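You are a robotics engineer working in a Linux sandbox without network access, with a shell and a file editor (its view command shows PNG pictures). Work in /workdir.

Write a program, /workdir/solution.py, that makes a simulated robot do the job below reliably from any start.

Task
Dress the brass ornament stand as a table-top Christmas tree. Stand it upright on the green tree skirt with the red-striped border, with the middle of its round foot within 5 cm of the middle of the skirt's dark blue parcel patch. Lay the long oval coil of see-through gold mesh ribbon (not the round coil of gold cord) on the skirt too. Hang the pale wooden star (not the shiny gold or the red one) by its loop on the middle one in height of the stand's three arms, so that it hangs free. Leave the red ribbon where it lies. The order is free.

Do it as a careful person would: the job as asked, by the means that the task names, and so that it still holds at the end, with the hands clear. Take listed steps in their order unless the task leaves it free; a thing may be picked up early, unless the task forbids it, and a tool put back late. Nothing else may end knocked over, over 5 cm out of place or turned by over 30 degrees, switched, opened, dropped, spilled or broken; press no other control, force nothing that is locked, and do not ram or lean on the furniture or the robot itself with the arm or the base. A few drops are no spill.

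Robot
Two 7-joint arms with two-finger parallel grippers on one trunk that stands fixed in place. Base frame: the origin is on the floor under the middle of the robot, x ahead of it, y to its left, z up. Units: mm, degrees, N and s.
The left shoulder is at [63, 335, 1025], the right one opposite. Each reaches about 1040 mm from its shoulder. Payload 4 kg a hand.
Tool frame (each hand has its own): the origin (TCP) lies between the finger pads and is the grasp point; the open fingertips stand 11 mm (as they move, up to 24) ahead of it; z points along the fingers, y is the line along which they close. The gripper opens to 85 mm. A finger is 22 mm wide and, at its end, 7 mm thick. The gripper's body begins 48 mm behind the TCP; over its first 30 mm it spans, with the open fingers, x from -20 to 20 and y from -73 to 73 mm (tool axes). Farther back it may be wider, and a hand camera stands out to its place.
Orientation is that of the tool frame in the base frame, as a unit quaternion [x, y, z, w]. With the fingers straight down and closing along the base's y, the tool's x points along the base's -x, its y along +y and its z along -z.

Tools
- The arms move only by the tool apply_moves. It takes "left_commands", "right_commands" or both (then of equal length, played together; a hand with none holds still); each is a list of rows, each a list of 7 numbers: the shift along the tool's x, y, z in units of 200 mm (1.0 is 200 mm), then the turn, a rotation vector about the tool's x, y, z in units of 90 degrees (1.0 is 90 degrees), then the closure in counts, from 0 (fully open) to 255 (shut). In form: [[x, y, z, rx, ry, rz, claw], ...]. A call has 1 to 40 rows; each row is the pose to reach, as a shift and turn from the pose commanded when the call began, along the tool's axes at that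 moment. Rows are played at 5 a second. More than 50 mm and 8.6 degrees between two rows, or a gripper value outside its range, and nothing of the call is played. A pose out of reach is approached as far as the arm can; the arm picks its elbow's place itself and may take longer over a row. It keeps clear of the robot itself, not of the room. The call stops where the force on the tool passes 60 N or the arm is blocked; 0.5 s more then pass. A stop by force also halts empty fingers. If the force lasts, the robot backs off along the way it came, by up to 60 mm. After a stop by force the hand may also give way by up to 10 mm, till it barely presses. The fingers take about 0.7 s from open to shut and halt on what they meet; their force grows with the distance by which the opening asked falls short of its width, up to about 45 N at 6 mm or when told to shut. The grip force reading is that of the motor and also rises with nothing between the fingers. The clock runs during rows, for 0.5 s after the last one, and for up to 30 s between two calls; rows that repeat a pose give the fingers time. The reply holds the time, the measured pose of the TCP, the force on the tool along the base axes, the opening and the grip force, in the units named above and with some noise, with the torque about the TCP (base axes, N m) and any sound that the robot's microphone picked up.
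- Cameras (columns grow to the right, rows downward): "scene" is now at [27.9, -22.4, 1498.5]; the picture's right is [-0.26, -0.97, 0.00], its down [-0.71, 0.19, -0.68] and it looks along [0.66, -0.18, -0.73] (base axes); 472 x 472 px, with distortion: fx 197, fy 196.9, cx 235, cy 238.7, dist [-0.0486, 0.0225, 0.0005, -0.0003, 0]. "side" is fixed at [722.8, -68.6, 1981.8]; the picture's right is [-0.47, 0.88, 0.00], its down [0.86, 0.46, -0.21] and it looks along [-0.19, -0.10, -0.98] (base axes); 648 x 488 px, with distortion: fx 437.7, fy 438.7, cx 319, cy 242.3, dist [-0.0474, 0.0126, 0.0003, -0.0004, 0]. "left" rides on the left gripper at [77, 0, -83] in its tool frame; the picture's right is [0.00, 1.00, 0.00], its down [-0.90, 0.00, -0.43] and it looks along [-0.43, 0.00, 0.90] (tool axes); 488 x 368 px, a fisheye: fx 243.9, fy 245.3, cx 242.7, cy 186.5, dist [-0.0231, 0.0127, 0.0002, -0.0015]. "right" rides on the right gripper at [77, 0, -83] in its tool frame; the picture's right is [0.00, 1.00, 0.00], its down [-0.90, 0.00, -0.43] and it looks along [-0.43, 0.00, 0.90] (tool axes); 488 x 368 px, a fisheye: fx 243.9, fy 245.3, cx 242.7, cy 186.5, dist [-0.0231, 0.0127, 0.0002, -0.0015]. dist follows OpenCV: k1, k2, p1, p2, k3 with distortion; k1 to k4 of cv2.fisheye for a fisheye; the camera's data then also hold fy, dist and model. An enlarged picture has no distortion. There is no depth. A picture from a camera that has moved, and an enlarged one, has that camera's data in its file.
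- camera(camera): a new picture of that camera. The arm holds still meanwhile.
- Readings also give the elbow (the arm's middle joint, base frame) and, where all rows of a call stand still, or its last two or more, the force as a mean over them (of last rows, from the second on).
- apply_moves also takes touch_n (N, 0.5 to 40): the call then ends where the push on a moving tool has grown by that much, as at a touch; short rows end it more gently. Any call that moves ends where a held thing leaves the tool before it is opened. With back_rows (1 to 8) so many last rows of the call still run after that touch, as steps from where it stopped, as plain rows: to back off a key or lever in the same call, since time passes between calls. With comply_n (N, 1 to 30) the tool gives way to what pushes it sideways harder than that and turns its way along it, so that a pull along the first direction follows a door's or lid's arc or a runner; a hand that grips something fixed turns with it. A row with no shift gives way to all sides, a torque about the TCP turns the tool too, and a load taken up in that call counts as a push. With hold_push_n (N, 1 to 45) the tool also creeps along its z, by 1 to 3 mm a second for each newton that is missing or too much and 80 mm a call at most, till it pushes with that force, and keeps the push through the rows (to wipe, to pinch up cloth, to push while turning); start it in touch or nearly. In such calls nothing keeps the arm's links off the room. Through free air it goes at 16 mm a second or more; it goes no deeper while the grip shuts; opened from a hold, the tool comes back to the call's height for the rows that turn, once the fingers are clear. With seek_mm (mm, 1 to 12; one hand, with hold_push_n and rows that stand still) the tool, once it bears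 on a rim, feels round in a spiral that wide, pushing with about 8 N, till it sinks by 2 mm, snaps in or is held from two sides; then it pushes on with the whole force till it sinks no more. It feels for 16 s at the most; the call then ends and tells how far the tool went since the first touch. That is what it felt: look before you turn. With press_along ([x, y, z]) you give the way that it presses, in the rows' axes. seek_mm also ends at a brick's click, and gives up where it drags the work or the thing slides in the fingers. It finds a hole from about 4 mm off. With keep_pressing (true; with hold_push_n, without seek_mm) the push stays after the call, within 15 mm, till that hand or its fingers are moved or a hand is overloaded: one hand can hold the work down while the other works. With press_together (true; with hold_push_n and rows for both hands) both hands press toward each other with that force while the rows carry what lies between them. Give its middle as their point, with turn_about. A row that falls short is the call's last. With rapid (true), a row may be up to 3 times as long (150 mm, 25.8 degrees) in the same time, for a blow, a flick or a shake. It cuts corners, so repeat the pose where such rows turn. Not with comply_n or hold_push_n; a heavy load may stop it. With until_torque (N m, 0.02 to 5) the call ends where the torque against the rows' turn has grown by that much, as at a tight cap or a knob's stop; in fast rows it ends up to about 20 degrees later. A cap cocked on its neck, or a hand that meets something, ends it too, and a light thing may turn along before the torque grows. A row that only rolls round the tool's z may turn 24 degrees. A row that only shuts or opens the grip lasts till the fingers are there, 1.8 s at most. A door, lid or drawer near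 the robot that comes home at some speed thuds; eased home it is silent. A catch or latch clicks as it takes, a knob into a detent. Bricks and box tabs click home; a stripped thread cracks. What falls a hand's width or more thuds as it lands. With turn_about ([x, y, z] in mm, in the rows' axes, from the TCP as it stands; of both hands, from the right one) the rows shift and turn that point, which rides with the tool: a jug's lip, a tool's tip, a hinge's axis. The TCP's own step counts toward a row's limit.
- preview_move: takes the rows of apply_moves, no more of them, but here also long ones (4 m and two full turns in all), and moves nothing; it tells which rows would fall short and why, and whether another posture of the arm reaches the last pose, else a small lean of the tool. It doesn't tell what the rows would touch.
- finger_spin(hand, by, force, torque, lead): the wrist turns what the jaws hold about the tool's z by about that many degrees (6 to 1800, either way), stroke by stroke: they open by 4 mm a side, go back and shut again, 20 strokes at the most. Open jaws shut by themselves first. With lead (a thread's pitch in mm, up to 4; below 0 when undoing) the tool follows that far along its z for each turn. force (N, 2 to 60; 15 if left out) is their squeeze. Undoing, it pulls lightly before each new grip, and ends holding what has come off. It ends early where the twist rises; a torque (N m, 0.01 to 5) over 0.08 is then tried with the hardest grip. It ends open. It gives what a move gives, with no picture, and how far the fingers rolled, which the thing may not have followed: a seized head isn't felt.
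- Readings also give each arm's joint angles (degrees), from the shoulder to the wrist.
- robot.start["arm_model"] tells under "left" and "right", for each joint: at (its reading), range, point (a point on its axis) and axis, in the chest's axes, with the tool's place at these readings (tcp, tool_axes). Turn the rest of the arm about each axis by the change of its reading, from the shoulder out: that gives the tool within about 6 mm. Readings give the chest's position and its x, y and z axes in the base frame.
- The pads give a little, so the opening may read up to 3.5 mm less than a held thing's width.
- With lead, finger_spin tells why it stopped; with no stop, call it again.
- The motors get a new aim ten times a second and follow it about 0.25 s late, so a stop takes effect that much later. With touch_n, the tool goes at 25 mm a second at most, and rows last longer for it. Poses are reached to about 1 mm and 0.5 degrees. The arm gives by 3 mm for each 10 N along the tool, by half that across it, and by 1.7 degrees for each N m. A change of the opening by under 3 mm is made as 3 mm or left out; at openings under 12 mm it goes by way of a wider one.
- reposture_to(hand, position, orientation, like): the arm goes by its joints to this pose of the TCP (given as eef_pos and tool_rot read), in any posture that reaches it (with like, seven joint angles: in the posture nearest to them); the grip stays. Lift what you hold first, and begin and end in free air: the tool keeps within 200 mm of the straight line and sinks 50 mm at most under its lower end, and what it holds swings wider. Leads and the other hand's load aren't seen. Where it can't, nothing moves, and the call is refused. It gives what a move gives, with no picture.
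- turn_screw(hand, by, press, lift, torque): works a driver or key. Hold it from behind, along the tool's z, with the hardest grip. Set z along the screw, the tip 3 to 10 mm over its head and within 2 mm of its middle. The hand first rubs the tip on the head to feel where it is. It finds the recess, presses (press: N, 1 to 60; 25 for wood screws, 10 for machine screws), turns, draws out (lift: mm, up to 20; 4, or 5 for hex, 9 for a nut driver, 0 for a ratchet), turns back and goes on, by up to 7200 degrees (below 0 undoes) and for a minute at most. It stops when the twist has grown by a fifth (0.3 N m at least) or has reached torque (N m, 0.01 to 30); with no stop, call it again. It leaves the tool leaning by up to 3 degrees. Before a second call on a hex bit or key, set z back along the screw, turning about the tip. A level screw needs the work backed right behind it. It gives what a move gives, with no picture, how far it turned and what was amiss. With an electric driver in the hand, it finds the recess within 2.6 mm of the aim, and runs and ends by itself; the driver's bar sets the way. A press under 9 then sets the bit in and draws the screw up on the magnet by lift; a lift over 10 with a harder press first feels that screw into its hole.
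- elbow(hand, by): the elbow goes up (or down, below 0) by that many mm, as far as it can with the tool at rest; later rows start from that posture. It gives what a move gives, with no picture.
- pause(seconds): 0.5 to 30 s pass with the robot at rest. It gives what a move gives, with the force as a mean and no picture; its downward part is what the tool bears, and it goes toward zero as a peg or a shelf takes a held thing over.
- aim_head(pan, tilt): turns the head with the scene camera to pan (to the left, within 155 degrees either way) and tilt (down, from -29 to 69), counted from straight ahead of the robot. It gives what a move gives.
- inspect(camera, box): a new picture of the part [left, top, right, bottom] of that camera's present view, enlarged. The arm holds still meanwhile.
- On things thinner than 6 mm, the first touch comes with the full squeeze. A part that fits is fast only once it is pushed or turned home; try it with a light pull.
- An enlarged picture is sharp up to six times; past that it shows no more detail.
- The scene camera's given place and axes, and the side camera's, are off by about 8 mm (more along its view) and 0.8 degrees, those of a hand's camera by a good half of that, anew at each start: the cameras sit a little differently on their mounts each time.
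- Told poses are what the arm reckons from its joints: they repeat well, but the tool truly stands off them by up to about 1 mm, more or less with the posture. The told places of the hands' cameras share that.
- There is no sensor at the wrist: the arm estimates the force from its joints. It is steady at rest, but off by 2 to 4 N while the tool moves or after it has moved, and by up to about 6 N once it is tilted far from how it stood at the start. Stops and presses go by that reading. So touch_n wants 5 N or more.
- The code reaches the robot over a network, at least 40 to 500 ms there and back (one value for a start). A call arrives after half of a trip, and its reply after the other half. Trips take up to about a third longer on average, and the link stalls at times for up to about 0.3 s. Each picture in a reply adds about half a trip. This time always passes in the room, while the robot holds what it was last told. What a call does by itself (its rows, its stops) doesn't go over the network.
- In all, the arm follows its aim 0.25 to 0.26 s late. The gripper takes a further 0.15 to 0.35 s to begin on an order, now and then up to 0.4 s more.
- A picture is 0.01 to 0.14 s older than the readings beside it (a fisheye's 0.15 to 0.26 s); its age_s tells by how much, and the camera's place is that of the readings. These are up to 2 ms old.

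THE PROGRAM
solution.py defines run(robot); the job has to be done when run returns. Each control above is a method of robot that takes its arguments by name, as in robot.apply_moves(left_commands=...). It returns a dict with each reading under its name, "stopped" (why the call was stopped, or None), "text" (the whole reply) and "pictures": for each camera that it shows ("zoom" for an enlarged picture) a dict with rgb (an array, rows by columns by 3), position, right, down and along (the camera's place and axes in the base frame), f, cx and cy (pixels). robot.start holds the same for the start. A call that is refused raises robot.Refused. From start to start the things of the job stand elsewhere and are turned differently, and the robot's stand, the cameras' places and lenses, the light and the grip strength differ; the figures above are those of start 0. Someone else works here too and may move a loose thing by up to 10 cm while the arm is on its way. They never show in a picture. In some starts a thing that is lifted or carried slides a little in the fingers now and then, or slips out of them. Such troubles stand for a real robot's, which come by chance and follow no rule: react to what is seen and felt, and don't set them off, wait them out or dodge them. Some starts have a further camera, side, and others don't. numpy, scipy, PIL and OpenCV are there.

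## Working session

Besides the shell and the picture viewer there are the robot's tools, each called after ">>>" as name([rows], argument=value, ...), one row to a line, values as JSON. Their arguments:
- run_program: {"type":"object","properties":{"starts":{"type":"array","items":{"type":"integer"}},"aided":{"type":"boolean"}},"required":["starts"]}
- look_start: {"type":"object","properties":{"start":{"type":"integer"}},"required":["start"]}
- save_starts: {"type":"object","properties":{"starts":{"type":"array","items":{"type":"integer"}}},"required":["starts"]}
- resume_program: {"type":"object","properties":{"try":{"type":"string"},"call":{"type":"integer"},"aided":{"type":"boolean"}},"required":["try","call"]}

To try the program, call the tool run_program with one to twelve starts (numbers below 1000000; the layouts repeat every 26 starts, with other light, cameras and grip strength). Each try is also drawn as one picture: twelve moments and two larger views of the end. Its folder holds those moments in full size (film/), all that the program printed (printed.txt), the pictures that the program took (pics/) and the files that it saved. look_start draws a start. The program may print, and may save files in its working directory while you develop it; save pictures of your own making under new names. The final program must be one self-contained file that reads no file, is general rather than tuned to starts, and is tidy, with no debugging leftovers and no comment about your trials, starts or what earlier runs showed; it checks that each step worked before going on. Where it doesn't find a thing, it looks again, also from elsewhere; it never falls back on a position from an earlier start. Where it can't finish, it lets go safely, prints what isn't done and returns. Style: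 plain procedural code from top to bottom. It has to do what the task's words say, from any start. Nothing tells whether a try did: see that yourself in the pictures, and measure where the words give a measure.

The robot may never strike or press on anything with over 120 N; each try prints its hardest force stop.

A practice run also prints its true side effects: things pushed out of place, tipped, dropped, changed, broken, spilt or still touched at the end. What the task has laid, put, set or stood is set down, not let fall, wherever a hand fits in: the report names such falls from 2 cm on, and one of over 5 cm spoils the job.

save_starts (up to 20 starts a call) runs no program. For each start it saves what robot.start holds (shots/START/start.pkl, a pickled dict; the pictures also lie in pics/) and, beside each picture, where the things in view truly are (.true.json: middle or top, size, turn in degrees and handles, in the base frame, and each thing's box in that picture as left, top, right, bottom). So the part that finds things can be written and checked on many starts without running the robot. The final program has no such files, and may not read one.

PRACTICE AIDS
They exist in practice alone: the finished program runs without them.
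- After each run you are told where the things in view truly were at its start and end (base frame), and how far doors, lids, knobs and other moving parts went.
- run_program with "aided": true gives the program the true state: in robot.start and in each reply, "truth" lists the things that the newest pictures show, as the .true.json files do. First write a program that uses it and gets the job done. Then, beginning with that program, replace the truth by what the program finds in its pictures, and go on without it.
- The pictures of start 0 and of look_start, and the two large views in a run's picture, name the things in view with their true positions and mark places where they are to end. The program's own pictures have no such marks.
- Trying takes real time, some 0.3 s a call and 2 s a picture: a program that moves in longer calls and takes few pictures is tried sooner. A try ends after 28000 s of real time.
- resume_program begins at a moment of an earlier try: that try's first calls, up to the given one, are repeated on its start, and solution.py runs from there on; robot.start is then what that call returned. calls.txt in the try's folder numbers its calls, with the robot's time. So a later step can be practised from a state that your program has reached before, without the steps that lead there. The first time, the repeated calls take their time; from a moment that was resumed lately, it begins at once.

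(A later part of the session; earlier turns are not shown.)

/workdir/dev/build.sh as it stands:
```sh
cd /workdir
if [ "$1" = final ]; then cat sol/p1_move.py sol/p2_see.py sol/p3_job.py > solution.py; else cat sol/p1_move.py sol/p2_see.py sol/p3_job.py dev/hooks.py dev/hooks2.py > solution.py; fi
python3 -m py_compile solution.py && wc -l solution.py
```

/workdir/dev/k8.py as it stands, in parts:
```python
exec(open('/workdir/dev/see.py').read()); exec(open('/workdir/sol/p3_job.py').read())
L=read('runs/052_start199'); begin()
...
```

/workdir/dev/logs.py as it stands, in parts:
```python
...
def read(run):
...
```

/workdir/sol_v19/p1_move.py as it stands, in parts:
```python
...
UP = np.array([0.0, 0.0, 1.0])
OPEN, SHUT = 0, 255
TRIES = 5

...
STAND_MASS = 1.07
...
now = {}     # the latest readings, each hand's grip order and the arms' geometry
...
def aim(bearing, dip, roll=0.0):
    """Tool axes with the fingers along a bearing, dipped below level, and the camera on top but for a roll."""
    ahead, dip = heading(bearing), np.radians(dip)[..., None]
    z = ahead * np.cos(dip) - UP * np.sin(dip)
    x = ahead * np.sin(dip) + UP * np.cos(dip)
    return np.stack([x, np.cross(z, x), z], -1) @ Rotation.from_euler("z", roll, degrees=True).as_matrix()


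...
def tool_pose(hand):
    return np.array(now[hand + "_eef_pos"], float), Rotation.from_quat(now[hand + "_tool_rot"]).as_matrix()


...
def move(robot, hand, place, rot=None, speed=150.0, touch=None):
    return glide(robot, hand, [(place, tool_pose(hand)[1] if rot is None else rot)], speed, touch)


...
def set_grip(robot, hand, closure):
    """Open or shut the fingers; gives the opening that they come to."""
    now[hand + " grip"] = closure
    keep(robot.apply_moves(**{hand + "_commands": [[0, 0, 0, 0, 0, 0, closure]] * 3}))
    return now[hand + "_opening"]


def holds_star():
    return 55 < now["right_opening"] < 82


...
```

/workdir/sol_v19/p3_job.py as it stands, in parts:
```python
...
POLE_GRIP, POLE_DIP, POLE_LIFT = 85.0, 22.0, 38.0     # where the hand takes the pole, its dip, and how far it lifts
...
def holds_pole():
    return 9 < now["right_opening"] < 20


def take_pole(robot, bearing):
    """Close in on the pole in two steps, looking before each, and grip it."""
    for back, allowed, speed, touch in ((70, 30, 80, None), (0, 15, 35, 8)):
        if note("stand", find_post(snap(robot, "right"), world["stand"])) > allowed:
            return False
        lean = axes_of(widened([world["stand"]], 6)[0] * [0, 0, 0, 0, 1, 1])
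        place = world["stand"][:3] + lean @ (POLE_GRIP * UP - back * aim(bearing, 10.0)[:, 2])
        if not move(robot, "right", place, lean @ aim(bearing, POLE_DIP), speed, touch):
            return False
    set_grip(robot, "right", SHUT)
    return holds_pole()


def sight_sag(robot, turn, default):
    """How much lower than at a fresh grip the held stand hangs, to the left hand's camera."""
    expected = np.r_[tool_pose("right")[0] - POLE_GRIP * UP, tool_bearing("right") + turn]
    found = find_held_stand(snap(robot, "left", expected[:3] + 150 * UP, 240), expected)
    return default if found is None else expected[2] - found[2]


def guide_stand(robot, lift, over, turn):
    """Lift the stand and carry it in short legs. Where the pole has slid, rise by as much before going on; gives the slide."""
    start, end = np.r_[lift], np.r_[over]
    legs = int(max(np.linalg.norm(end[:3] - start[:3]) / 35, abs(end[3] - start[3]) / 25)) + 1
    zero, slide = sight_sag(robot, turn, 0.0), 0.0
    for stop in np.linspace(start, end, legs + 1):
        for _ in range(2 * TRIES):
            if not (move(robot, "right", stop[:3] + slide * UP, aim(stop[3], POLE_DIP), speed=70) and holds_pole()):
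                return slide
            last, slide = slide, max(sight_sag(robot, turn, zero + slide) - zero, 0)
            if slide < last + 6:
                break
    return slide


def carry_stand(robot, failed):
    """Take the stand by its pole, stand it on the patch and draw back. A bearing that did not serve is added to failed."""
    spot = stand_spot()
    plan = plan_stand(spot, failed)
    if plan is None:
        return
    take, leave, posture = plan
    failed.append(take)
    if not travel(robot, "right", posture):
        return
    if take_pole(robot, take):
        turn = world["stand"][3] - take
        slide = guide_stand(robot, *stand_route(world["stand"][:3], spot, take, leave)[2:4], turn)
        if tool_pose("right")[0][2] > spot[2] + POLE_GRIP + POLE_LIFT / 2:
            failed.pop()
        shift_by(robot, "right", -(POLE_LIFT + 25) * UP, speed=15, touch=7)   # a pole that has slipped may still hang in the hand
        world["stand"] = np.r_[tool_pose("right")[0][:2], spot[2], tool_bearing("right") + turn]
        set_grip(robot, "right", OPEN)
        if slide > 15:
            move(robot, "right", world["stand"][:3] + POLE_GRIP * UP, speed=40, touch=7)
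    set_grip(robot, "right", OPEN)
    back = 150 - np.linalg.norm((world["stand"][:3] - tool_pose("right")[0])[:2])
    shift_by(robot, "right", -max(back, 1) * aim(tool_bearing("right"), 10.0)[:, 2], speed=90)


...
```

```bash
cd /workdir && python3 - <<'EOF'
p='sol/p3_job.py'; s=open(p).read()
a=s.index('def guide_stand('); b=s.index('def carry_stand(')
s=s[:a]+'''def guide_stand(robot, lift, over, turn):
    """Lift the stand and carry it in short legs. Where the pole has slid, rise by as much before going on.

    If the hand does not bear the stand and no slide is seen, the stand has tilted in the fingers: the carry ends there.
    """
    start, end = np.r_[lift], np.r_[over]
    legs = int(max(np.linalg.norm(end[:3] - start[:3]) / 35, abs(end[3] - start[3]) / 25)) + 1
    stops, zero, slide = list(np.linspace(start, end, legs + 1)[1:]), sight_sag(robot, turn, 0.0), 0.0
    borne = now["right_contact_force"][2] / 2 - 9.81 * STAND_MASS / 3
    for _ in range(legs + 3 * TRIES):
        here = tool_pose("right")[0]
        if here[2] < start[2] + slide - 9:
            if not move(robot, "right", np.r_[here[:2], start[2] + slide], speed=70):
                return
        elif not stops or now["right_contact_force"][2] > borne:
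            return
        elif move(robot, "right", stops[0][:3] + slide * UP, aim(stops[0][3], POLE_DIP), speed=35, touch=7):
            stops.pop(0)
        if not holds_pole():
            return
        slide = max(sight_sag(robot, turn, zero + slide) - zero, 0)


'''+s[b:]
old='''        slide = guide_stand(robot,'''; assert s.count(old)==1; s=s.replace(old,'''        guide_stand(robot,''')
old='''        if slide > 15:
'''; assert s.count(old)==1; s=s.replace(old,'''        if tool_pose("right")[0][2] > spot[2] + POLE_GRIP + 15:
''')

old='''        set_grip(robot, "right", SHUT)
        if holds_star():
            failed.clear()
    else:
        grasp = None
    move(robot, "right", ground - 100 * rot[:, 2], speed=70)
    return grasp if holds_star() else None
'''
new='''        set_grip(robot, "right", HALF_SHUT)   # on a miss, fingers that shut would pinch up the cloth
    if holds_star():
        failed.clear()
    else:
        set_grip(robot, "right", OPEN)
    move(robot, "right", ground - 100 * rot[:, 2], speed=70)
    return grasp if holds_star() else None
'''
assert s.count(old)==1; s=s.replace(old,new)
open(p,'w').write(s)
p='sol/p1_move.py'; s=open(p).read()
old='OPEN, SHUT = 0, 255\n'; assert s.count(old)==1
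open(p,'w').write(s.replace(old,'OPEN, HALF_SHUT, SHUT = 0, 120, 255\n'))
EOF
grep -h "o[0-9.]*/[0-9]*" runs/052_start198/trace.txt | grep " l p" | tail -22 | cut -c1-150; cat dev/drop.py
```

```text
   #180 t328 apply_ l p[515, 135, 814] q[49, 56, 39, 76, -19, 74, -131] F[0.1, -0.4, -0.8] o58.9/0  
   #181 t331 apply_ l p[516, 134, 905] q[49, 49, 41, 70, -16, 84, -132] F[-1.0, -0.5, -2.1] o58.9/0  
   #182 t333 apply_ l p[516, 134, 905] q[49, 49, 41, 70, -16, 84, -132] F[-0.9, -0.5, -2.2] o84.8/0  
   #183 t336 repost l p[452, 20, 976] q[54, 45, 9, 60, 16, 97, -122] F[2.4, 0.6, -0.7] o84.8/0  
   #184 t338 repost l p[397, -90, 1110] q[60, 40, -24, 49, 47, 109, -113] F[-1.1, 0.6, -1.4] o84.8/0  
   #186 t342 repost l p[672, -60, 1258] q[36, 32, -23, 49, 54, 66, -105] F[-1.0, 0.6, -1.9] o84.8/0  
   #187 t345 repost l p[783, 88, 1527] q[11, 24, -25, 50, 64, 24, -98] F[0.0, 1.6, -2.2] o84.8/0  
   #188 t348 repost l p[680, 196, 1733] q[-15, 16, -29, 49, 75, -17, -90] F[0.9, -0.5, -1.0] o84.8/0  
   #189 t351 repost l p[516, 187, 1747] q[-37, 8, -27, 49, 83, -59, -82] F[2.5, 1.1, -0.6] o84.8/0  
   #190 t354 repost l p[616, 476, 1319] q[-66, 25, -30, 78, 108, -75, -63] F[-0.5, 1.2, -1.2] o84.8/0  
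   #191 t356 repost l p[363, 500, 1079] q[-97, 41, -36, 105, 135, -90, -44] F[0.9, 2.6, 0.0] o84.8/0  
   #201 t374 repost l p[652, 444, 1352] q[-62, 24, -32, 76, 105, -67, -66] F[0.9, 0.0, -1.4] o84.8/0  
   #202 t377 repost l p[491, 146, 1818] q[-28, 7, -32, 47, 78, -43, -89] F[0.6, -0.2, -0.6] o84.8/0  
   #203 t381 repost l p[666, 146, 1738] q[-11, 16, -37, 49, 68, -4, -91] F[-0.1, 1.0, -1.9] o84.8/0  
   #204 t383 repost l p[746, 40, 1504] q[16, 22, -26, 51, 60, 32, -101] F[-0.2, 0.8, -0.2] o84.8/0  
   #205 t386 repost l p[628, -71, 1244] q[36, 30, -26, 53, 53, 70, -109] F[-0.5, -0.9, -2.1] o84.8/0  
   #206 t389 repost l p[392, -69, 1111] q[58, 38, -23, 54, 45, 107, -115] F[-0.9, 1.2, 0.2] o84.8/0  
   #208 t393 repost l p[661, -48, 1251] q[34, 30, -23, 53, 53, 66, -106] F[-1.2, -0.4, 0.2] o84.8/0  
   #209 t396 repost l p[773, 88, 1514] q[8, 22, -29, 53, 65, 25, -99] F[0.2, -0.6, -2.7] o84.8/0  
   #210 t399 repost l p[677, 191, 1720] q[-18, 15, -33, 52, 75, -16, -91] F[0.6, -0.7, -0.9] o84.8/0  
   #211 t402 repost l p[520, 185, 1736] q[-40, 7, -31, 52, 84, -58, -84] F[1.8, 0.7, 0.1] o84.8/0  
   #212 t406 repost l p[364, 500, 1076] q[-98, 42, -38, 105, 136, -89, -45] F[1.6, -0.7, -1.1] o84.8/0  

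# ---- practice only: open the fingers once in front of the arm, to exercise the recovery
_sight_loop = sight_loop
_N = [0]
def sight_loop(robot, near):
    _N[0] += 1
    if _N[0] == 2:
        k = int(abs(robot.start['left_joint angles'][0]) * 10) % 3
        shift_by(robot, 'right', -(0, 6, 10)[k] * heading(world['stand'][3]) + (0, 25, -25)[k] * heading(world['stand'][3] + 90) * 0)
        set_grip(robot, 'right', OPEN); set_grip(robot, 'right', OPEN); set_grip(robot, 'right', SHUT)
        print('  !! dropped')
    return _sight_loop(robot, near)
```

```bash
cd /workdir && wc -l sol/*.py && cat dev/build.sh && cat sol/p1_move.py
```

```text
  360 sol/p1_move.py
  388 sol/p2_see.py
  538 sol/p3_job.py
 1286 total
cd /workdir
if [ "$1" = final ]; then cat sol/p1_move.py sol/p2_see.py sol/p3_job.py > solution.py; else cat sol/p1_move.py sol/p2_see.py sol/p3_job.py dev/hooks.py dev/hooks2.py > solution.py; fi
python3 -m py_compile solution.py && wc -l solution.py
"""Dress the brass ornament stand as a table-top Christmas tree.

The right hand carries the stand onto the parcel patch, turning its middle arm to the right, while
the left hand's camera watches that it does not slide. The right hand then threads the wooden
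star's loop over this arm. Last, the left hand swings the mesh ribbon round the stand and lays it
on the skirt's near side. Things are found by fitting their outlines to the hands' pictures.
Units are mm and degrees, in the robot's base frame unless a comment says otherwise.
"""
import cv2
import numpy as np
from scipy.spatial.transform import Rotation, Slerp

UP = np.array([0.0, 0.0, 1.0])
OPEN, HALF_SHUT, SHUT = 0, 120, 255
TRIES = 5

# The stand, from the middle of its foot's underside.
FOOT_RADIUS, FOOT_RIM, POLE_RADIUS, STAND_HEIGHT, MIDDLE_ARM = 75.2, 6.2, 5.8, 385.0, 258.3
STAND_MASS = 1.07
STAND_ARMS = ((130.0, 199.0), (0.0, MIDDLE_ARM), (65.0, 329.0))   # bearing from the middle arm, height
ARM_RADIUS, ARM_LENGTH, ARM_TIP = 2.5, 100.0, (107.2, 7.2)   # the upturned tip: reach, rise
# The star, from its middle, with x toward the loop.
STAR_POINT, STAR_NOTCH, STAR_THICK, LOOP_AT, LOOP_RADIUS, LOOP_WIRE = 41.7, 18.6, 8.0, 60.5, 19.0, 0.8
LOOP_ROOM = LOOP_RADIUS - LOOP_WIRE - ARM_RADIUS   # how far an arm inside the loop can be from its middle
# The ribbon's coil: half the length of its straight part, the outer radius of its ends, its height.
COIL_STRAIGHT, COIL_OUTER, COIL_HEIGHT = 150.0, 59.0, 63.0
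# The skirt's thickness, and half the sides of its parcel patch.
SKIRT_THICK, PATCH_HALVES = 10.0, np.array([46.0, 51.0, 0.0])

# A hand, in its tool frame: the camera's place, the open fingertips' lead, and balls that cover it.
CAMERA_AT, FINGERTIP = np.array([77.0, 0.0, -83.0]), 10.5
HAND_BALLS = np.array([[0, 0, -250, 52], [0, 0, -200, 48], [0, 0, -150, 46], [0, 0, -110, 44], [50, 28, -165, 30],
                       [50, -28, -165, 30], [80, 0, -97, 27], [0, 48, -62, 28], [0, -48, -62, 28],
                       [0, 48, -25, 20], [0, -48, -25, 20], [0, 46, 3, 12], [0, -46, 3, 12]], float)
GRIPPER_BALLS = 9   # so many of them, the last ones, make up the gripper and its camera
# An arm's mass (kg), lumped at its elbow, wrist and tool, and the most torque (N m) under which its shoulder still lifts.
ARM_MASSES, SHOULDER_TORQUE = np.array([7.9, 6.0, 1.15]), 86.0
# To be hung, the star is held between one point and the opposite side: the hand's turn, and the loop in the tool frame.
HELD_TURN, HELD_LOOP = 18.0, np.array([57.5, 14.7, 8.0])

now = {}     # the latest readings, each hand's grip order and the arms' geometry
world = {}   # what has been seen: the table's height and the places of the things


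# ---------------------------------------------------------------- geometry and kinematics

def heading(bearing):
    a = np.radians(bearing)
    return np.stack([np.cos(a), np.sin(a), np.zeros_like(a)], -1)


def bearing_of(v):
    return np.degrees(np.arctan2(v[..., 1], v[..., 0]))


def wrap(angle):
    return (angle + 180.0) % 360.0 - 180.0


def turned(v, angle):
    return v[0] * heading(angle) + v[1] * heading(angle + 90) + v[2] * UP


def unit(v):
    return v / (np.linalg.norm(v, axis=-1, keepdims=True) + 1e-12)


def aim(bearing, dip, roll=0.0):
    """Tool axes with the fingers along a bearing, dipped below level, and the camera on top but for a roll."""
    ahead, dip = heading(bearing), np.radians(dip)[..., None]
    z = ahead * np.cos(dip) - UP * np.sin(dip)
    x = ahead * np.sin(dip) + UP * np.cos(dip)
    return np.stack([x, np.cross(z, x), z], -1) @ Rotation.from_euler("z", roll, degrees=True).as_matrix()


def axes_of(poses):
    """The axes of a thing at poses: x, y, z, bearing and, for a thing that may lean, a level rotation vector (x, y)."""
    rot = Rotation.from_rotvec(poses[..., 3:4] * UP, degrees=True)
    if poses.shape[-1] > 4:
        rot = Rotation.from_rotvec(poses[..., 4:] @ np.eye(2, 3), degrees=True) * rot
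    return rot.as_matrix()


def placed(points, poses):
    """A thing's own points, for rows of its poses."""
    return (points.reshape(-1, 3) @ axes_of(poses).transpose(0, 2, 1) + poses[:, None, :3]).reshape(len(poses), *points.shape)


def segment_distance(points, a, b):
    t = np.clip(((points - a) * (b - a)).sum(-1) / (((b - a) ** 2).sum(-1) + 1e-9), 0, 1)
    return np.linalg.norm(points - a - t[..., None] * (b - a), axis=-1)


def learn_arms(start):
    axes, origin = np.array(start["chest axes"], float).T, np.array(start["chest position"], float)
    for hand, m in start["arm_model"].items():
        u, _, vt = np.linalg.svd(axes @ np.array(m["tool_axes"]).T)
        now[hand + " arm"] = dict(at=np.array(m["at"]), range=np.array(m["range"]), rot=u @ vt,
                                  axis=unit(np.array(m["axis"]) @ axes.T), tcp=axes @ m["tcp"] + origin,
                                  point=np.array(m["point"]) @ axes.T + origin)


def shoulder(hand):
    return now[hand + " arm"]["point"][1]


def forward(hand, q):
    """Tool places, tool axes, joint places and joint axes for rows of joint angles."""
    arm, q = now[hand + " arm"], np.atleast_2d(q)
    rot, shift, points, axes = np.tile(np.eye(3), (len(q), 1, 1)), np.zeros((len(q), 3)), [], []
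    for i in range(7):
        points.append(rot @ arm["point"][i] + shift)
        axes.append(rot @ arm["axis"][i])
        k, a = np.cross(np.eye(3), arm["axis"][i]), np.radians(q[:, i] - arm["at"][i])[:, None, None]
        rot = rot @ (np.eye(3) + np.sin(a) * k + (1 - np.cos(a)) * (k @ k))
        shift = points[-1] - rot @ arm["point"][i]
    return rot @ arm["tcp"] + shift, rot @ arm["rot"], np.stack(points, 1), np.stack(axes, 1)


def inverse(hand, q, place, rot, steps):
    """Least joint motion from q toward tool poses, as the arm itself moves; tells which got there."""
    q = np.array(np.atleast_2d(q), float)
    for step in range(steps + 1):
        tcp, tool, points, axes = forward(hand, q)
        turn = Rotation.from_matrix(rot @ tool.transpose(0, 2, 1)).as_rotvec()
        error = np.concatenate([(place - tcp) / 1000, turn], 1)
        if step == steps:
            return q, np.linalg.norm(error, axis=1) < 3e-3
        jac = np.concatenate([np.cross(axes, tcp[:, None] - points) / 1000, axes], 2)
        dq = np.degrees(jac @ np.linalg.solve(jac.transpose(0, 2, 1) @ jac + 1e-5 * np.eye(6), error[..., None]))[..., 0]
        q += dq * np.minimum(1, 20 / (np.abs(dq).max(1, keepdims=True) + 1e-9))


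def slack(hand, q):
    """Degrees left to the nearest joint limit, to a stretched elbow or to a straight wrist."""
    low, high = now[hand + " arm"]["range"].T
    room = np.minimum(q - low, high - q).min(-1)
    return np.minimum(np.minimum(room, q[..., 3] - 15), np.abs(q[..., 5]))


def strain(hand, q, load):
    """The torque (N m) that the arm's weight and a load (kg) put on the shoulder's lifting joint."""
    tcp, _, points, axes = forward(hand, q)
    levers = np.stack([points[:, 3], points[:, 5], tcp], -1) - points[:, 1, :, None]
    return 9.81e-3 * np.abs((np.cross(levers @ (ARM_MASSES + [0, 0, load]), UP) * axes[:, 1]).sum(-1))


def arm_balls(hand, q):
    tcp, tool, points, _ = forward(hand, q)
    links = [points[:, a] + t * (points[:, b] - points[:, a]) for a, b in ((1, 3), (3, 5)) for t in (0.25, 0.5, 0.75, 1)]
    hand_balls = tcp[:, None] + HAND_BALLS[:, :3] @ tool.transpose(0, 2, 1)
    return np.concatenate([np.stack(links, 1), hand_balls], 1), np.r_[[62.0] * len(links), HAND_BALLS[:, 3]]


def clearance(hand, q, near_stand=False, near_ground=False):
    """Least gap between an arm and the table top, the coil, the robot and the stand, but for what the hand works at."""
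    centres, radii = arm_balls(hand, q)
    gap = np.maximum(centres[..., 2] - world["table"] - SKIRT_THICK, shoulder(hand)[0] + 150 - centres[..., 0])
    if world.get("coil") is not None:
        above = centres[..., 2] - world["coil"][2] - COIL_HEIGHT
        gap = np.minimum(gap, np.maximum(coil_distance(world["coil"], centres), above))
    if near_ground:
        gap[:, -GRIPPER_BALLS:] = np.inf
    gap = np.minimum(gap, np.hypot(centres[..., 0], centres[..., 1]) - 110)
    plate = np.abs(centres - (shoulder("left") + shoulder("right")) / 2 + [60, 0, 160]) - [130, 440, 30]
    gap = np.minimum(gap, np.linalg.norm(np.maximum(plate, 0), axis=-1))
    other = "left" if hand == "right" else "right"
    others, other_radii = arm_balls(other, joints(other))
    gap = np.minimum(gap, (np.linalg.norm(centres[:, :, None] - others[0], axis=-1) - other_radii).min(-1) - 20)
    if world.get("stand") is not None and not near_stand:
        gap = np.minimum(gap, stand_distance(centres))
    return (gap - radii).min(-1)


def depth_in(name, places):
    """How far places lie inside the outline of the table's top or of the skirt."""
    corners = world[name]
    inward = unit(np.roll(corners, -1, axis=0) - corners) @ [[0, 1], [-1, 0]]
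    return (places[..., :2] @ inward.T - (corners * inward).sum(1)).min(-1)


def coil_axis(coil):
    half = COIL_STRAIGHT * heading(coil[3])
    return coil[:3] - half, coil[:3] + half


def coil_distance(coil, places):
    """How far places lie outside a coil (x, y, z, bearing), seen from above."""
    return segment_distance(places[..., :2], *(end[:2] for end in coil_axis(coil))) - COIL_OUTER


def stand_rods(poses):
    """The pole, the arms and their tips as (end, end, radius), for rows of the stand's poses."""
    rods = [(40 * UP, (STAND_HEIGHT - 10) * UP, POLE_RADIUS)]
    for bearing, height in STAND_ARMS:
        root, bend, tip = (turned([out, 0, height + up], bearing) for out, up in ((POLE_RADIUS, 0), (ARM_LENGTH, 0), ARM_TIP))
        rods += [(root, bend, ARM_RADIUS), (bend, tip, ARM_RADIUS)]
    ends = placed(np.array([rod[:2] for rod in rods]), poses)
    return [(ends[:, k, 0], ends[:, k, 1], rod[2]) for k, rod in enumerate(rods)]


def stand_distance(places):
    return np.min([segment_distance(places, a[0], b[0]) - radius for a, b, radius in stand_rods(world["stand"][None])], axis=0)


def postures(hand, places, rots, each=24):
    """Elbow-up postures that reach tool poses, with the number of the pose that each one reaches."""
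    places, rots = np.reshape(places, (-1, 3)), np.reshape(rots, (-1, 3, 3))
    index = np.repeat(np.arange(len(places)), each)
    wrist = places - 310 * rots[:, :, 2] - shoulder(hand)
    q = np.random.default_rng(0).uniform(-1, 1, (len(index), 7)) * [30, 20, 50, 20, 140, 90, 120] + [0, 45, 0, 90, 0, 0, 0]
    q[:, 0] += (bearing_of(wrist) * np.sign(now[hand + " arm"]["axis"][0, 2]))[index] + 0.6 * q[:, 2]
    q, reached = inverse(hand, q, places[index], rots[index], 25)
    q = wrap(q)
    good = reached & (slack(hand, q) > 4) & (np.abs(q[:, 2]) < 85) & (q[:, 1] > -35) & (np.abs(q[:, 0]) < 140)
    return q[good], index[good]


def rehearse(hand, q, route, dip, roll=0.0, load=0.0, near_stand=True):
    """Follow straight tool paths (place, bearing; one or a row each) from postures q; gives the ease of each.

    The ease is the least of the joints' slack, the arm's clearance and the shoulder's spare strength on the way.
    """
    ease, ones = slack(hand, q), np.ones(len(q))
    for (p0, b0), (p1, b1) in zip(route, route[1:]) if len(q) else ():
        count = int(max(1, np.max(np.linalg.norm(p1 - p0, axis=-1)) / 45, np.max(np.abs(b1 - b0)) / 9))
        for t in np.arange(1, count + 1) / count:
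            before, (q, reached) = q, inverse(hand, q, p0 + t * (p1 - p0), aim((b0 + t * (b1 - b0)) * ones, dip, roll), 3)
            reached &= (q[:, 5] * before[:, 5] > 0) & (np.abs(q - before).max(1) < 30)
            gap = clearance(hand, q, near_stand, near_ground=True) + (15 if near_stand else -10)
            spare = 4 * (SHOULDER_TORQUE - strain(hand, q, load))
            ease = np.where(reached, np.min([ease, slack(hand, q), gap, spare], axis=0), -90)
    return ease


# ---------------------------------------------------------------- moving

def keep(reply):
    now.update(reply)
    return reply


def joints(hand):
    return np.array(now[hand + "_joint angles"], float)


def tool_pose(hand):
    return np.array(now[hand + "_eef_pos"], float), Rotation.from_quat(now[hand + "_tool_rot"]).as_matrix()


def glide(robot, hand, poses, speed=150.0, touch=None):
    """Take the tool along straight lines through poses, easing in and out; tells whether it got through."""
    places, rots = (np.array(part) for part in zip(tool_pose(hand), *poses))
    rots = Rotation.from_matrix(rots)
    lengths, turns = np.linalg.norm(np.diff(places, axis=0), axis=1), (rots[:-1].inv() * rots[1:]).magnitude()
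    marks = np.cumsum(np.r_[0, np.maximum(7.5 * lengths / speed, np.degrees(turns) / 4.5) + 1e-3])
    t = np.linspace(0, 1, int(max(np.ceil(marks[-1]), 2)) + 1)[1:]
    t = np.minimum(t * t * (3 - 2 * t), 1) * marks[-1]
    path, attitudes = np.stack([np.interp(t, marks, c) for c in places.T], 1), Slerp(marks, rots)(t)
    for first in range(0, len(t), 40):
        here, axes = tool_pose(hand)
        shifts = (path[first:first + 40] - here) @ axes / 200
        spins = (Rotation.from_matrix(axes.T) * attitudes[first:first + 40]).as_rotvec(degrees=True) / 90
        rows = [[*shift, *spin, now[hand + " grip"]] for shift, spin in zip(shifts.tolist(), spins.tolist())]
        if keep(robot.apply_moves(**{hand + "_commands": rows}, **({"touch_n": touch} if touch else {})))["stopped"]:
            return False
        if np.linalg.norm(tool_pose(hand)[0] - path[:first + 40][-1]) > 6:
            return False
    return True


def move(robot, hand, place, rot=None, speed=150.0, touch=None):
    return glide(robot, hand, [(place, tool_pose(hand)[1] if rot is None else rot)], speed, touch)


def shift_by(robot, hand, shift, speed=150.0, touch=None):
    return move(robot, hand, tool_pose(hand)[0] + shift, speed=speed, touch=touch)


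def set_grip(robot, hand, closure):
    """Open or shut the fingers; gives the opening that they come to."""
    now[hand + " grip"] = closure
    keep(robot.apply_moves(**{hand + "_commands": [[0, 0, 0, 0, 0, 0, closure]] * 3}))
    return now[hand + "_opening"]


def holds_star():
    return 55 < now["right_opening"] < 82


def route_gaps(hand, starts, ends, carrying, farthest):
    """The clearances along joint-space lines. Beyond the farthest x, things of no concern may stand."""
    t = np.linspace(0, 1, 17)[1:, None, None]
    q = (starts + t * (ends - starts)).reshape(-1, 7)
    tcp, tool, _, _ = forward(hand, q)
    gap = np.minimum(clearance(hand, q), np.maximum(farthest - tcp[:, 0], tcp[:, 2] - world["table"] - 280))
    if carrying:   # the star is to stay low, clear of the stand, and the farther from the table's edge the higher it is
        loop, height = tcp + tool @ HELD_LOOP, tcp[:, 2] - world["table"]
        gap = np.minimum(gap, np.minimum(depth_in("top", tcp) - np.maximum(height - 100, 0), 380 - height))
        gap = np.minimum(gap, np.minimum(loop[:, 2] - world["table"] - COIL_HEIGHT, stand_distance(loop) - 20))
    return gap.reshape(16, -1)


def plan_route(hand, goal, carrying):
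    """The cost of a way to a posture through free air, and its postures, last first."""
    start, rng = joints(hand), np.random.default_rng(1)
    low, high = now[hand + " arm"]["range"].T
    blend = start + rng.uniform(0, 1, (300, 1)) * (goal - start)
    spread = rng.uniform(0.1, 1, (300, 1)) * rng.normal(size=(300, 7)) * [30, 25, 30, 25, 40, 40, 30]
    vias = np.vstack([(start + goal) / 2, np.clip(blend + spread - [0, 8, 0, 0, 0, 0, 0], low + 10, high - 10)])
    ends = np.array([start, goal])
    farthest, cost, least = forward(hand, ends)[0][:, 0].max() + 90, 0, np.inf
    for leg in ((start, vias), (vias, goal)):
        gaps = route_gaps(hand, *leg, carrying, farthest)
        cost += np.linalg.norm(leg[1] - leg[0], axis=1) * (1 + np.mean((np.maximum(120 - gaps, 0) / 50) ** 2, axis=0))
        least = np.minimum(least, gaps.min(0))
    needed = min(25, route_gaps(hand, ends, ends, carrying, farthest).min() - 4)
    cost[0] *= 0.85
    cost = np.where(least < min(needed, 5), np.inf, cost + 30 * np.maximum(needed - least, 0))
    best = np.argmin(cost)
    return cost[best], [goal] if best == 0 else [goal, vias[best]]


def travel(robot, hand, goals, merits=(0.0,), carrying=False):
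    """Take the arm by its joints to one of some postures, weighing their merits against the ways there."""
    goals, merits, routes = np.reshape(goals, (-1, 7)), np.array(merits, float), []
    while len(routes) < 3 and merits.max(initial=-np.inf) > -np.inf:
        best = np.argmax(merits)
        cost, way = plan_route(hand, goals[best], carrying)
        routes.append((0.04 * cost - merits[best], way))
        merits[np.abs(goals - goals[best]).max(1) < 60] = -np.inf
    cost, pending = min(routes, key=lambda route: route[0], default=(np.inf, []))
    while pending and cost < np.inf:
        start, q = joints(hand), pending[-1]
        reach = np.abs(q - start).max()
        if reach < 60:
            tcp, tool, _, _ = forward(hand, q)
            try:
                reply = robot.reposture_to(hand=hand, position=tcp[0].tolist(), like=q.tolist(),
                                           orientation=Rotation.from_matrix(tool[0]).as_quat().tolist())
                if keep(reply)["stopped"] or carrying and not holds_star():
                    return False
                pending.pop()
                continue
            except robot.Refused:
                if reach < 12:
                    return False
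        pending.append((start + q) / 2)
    return cost < np.inf


def comfort(hand, q):
    return np.minimum(slack(hand, q), 30) - 0.2 * np.abs(q[:, 2]) - 0.04 * np.abs(q - joints(hand)).sum(1)


def go_to(robot, hand, places, rots, carrying=False):
    """Take the hand to whichever of some poses it reaches in a near and comfortable posture."""
    q, _ = postures(hand, places, rots, each=80 if np.ndim(places) == 1 else 14)
    gaps = clearance(hand, q) if len(q) else np.zeros(0)
    return travel(robot, hand, q, np.where(gaps > 10, comfort(hand, q) + 0.6 * np.minimum(gaps, 100), -np.inf), carrying)
```

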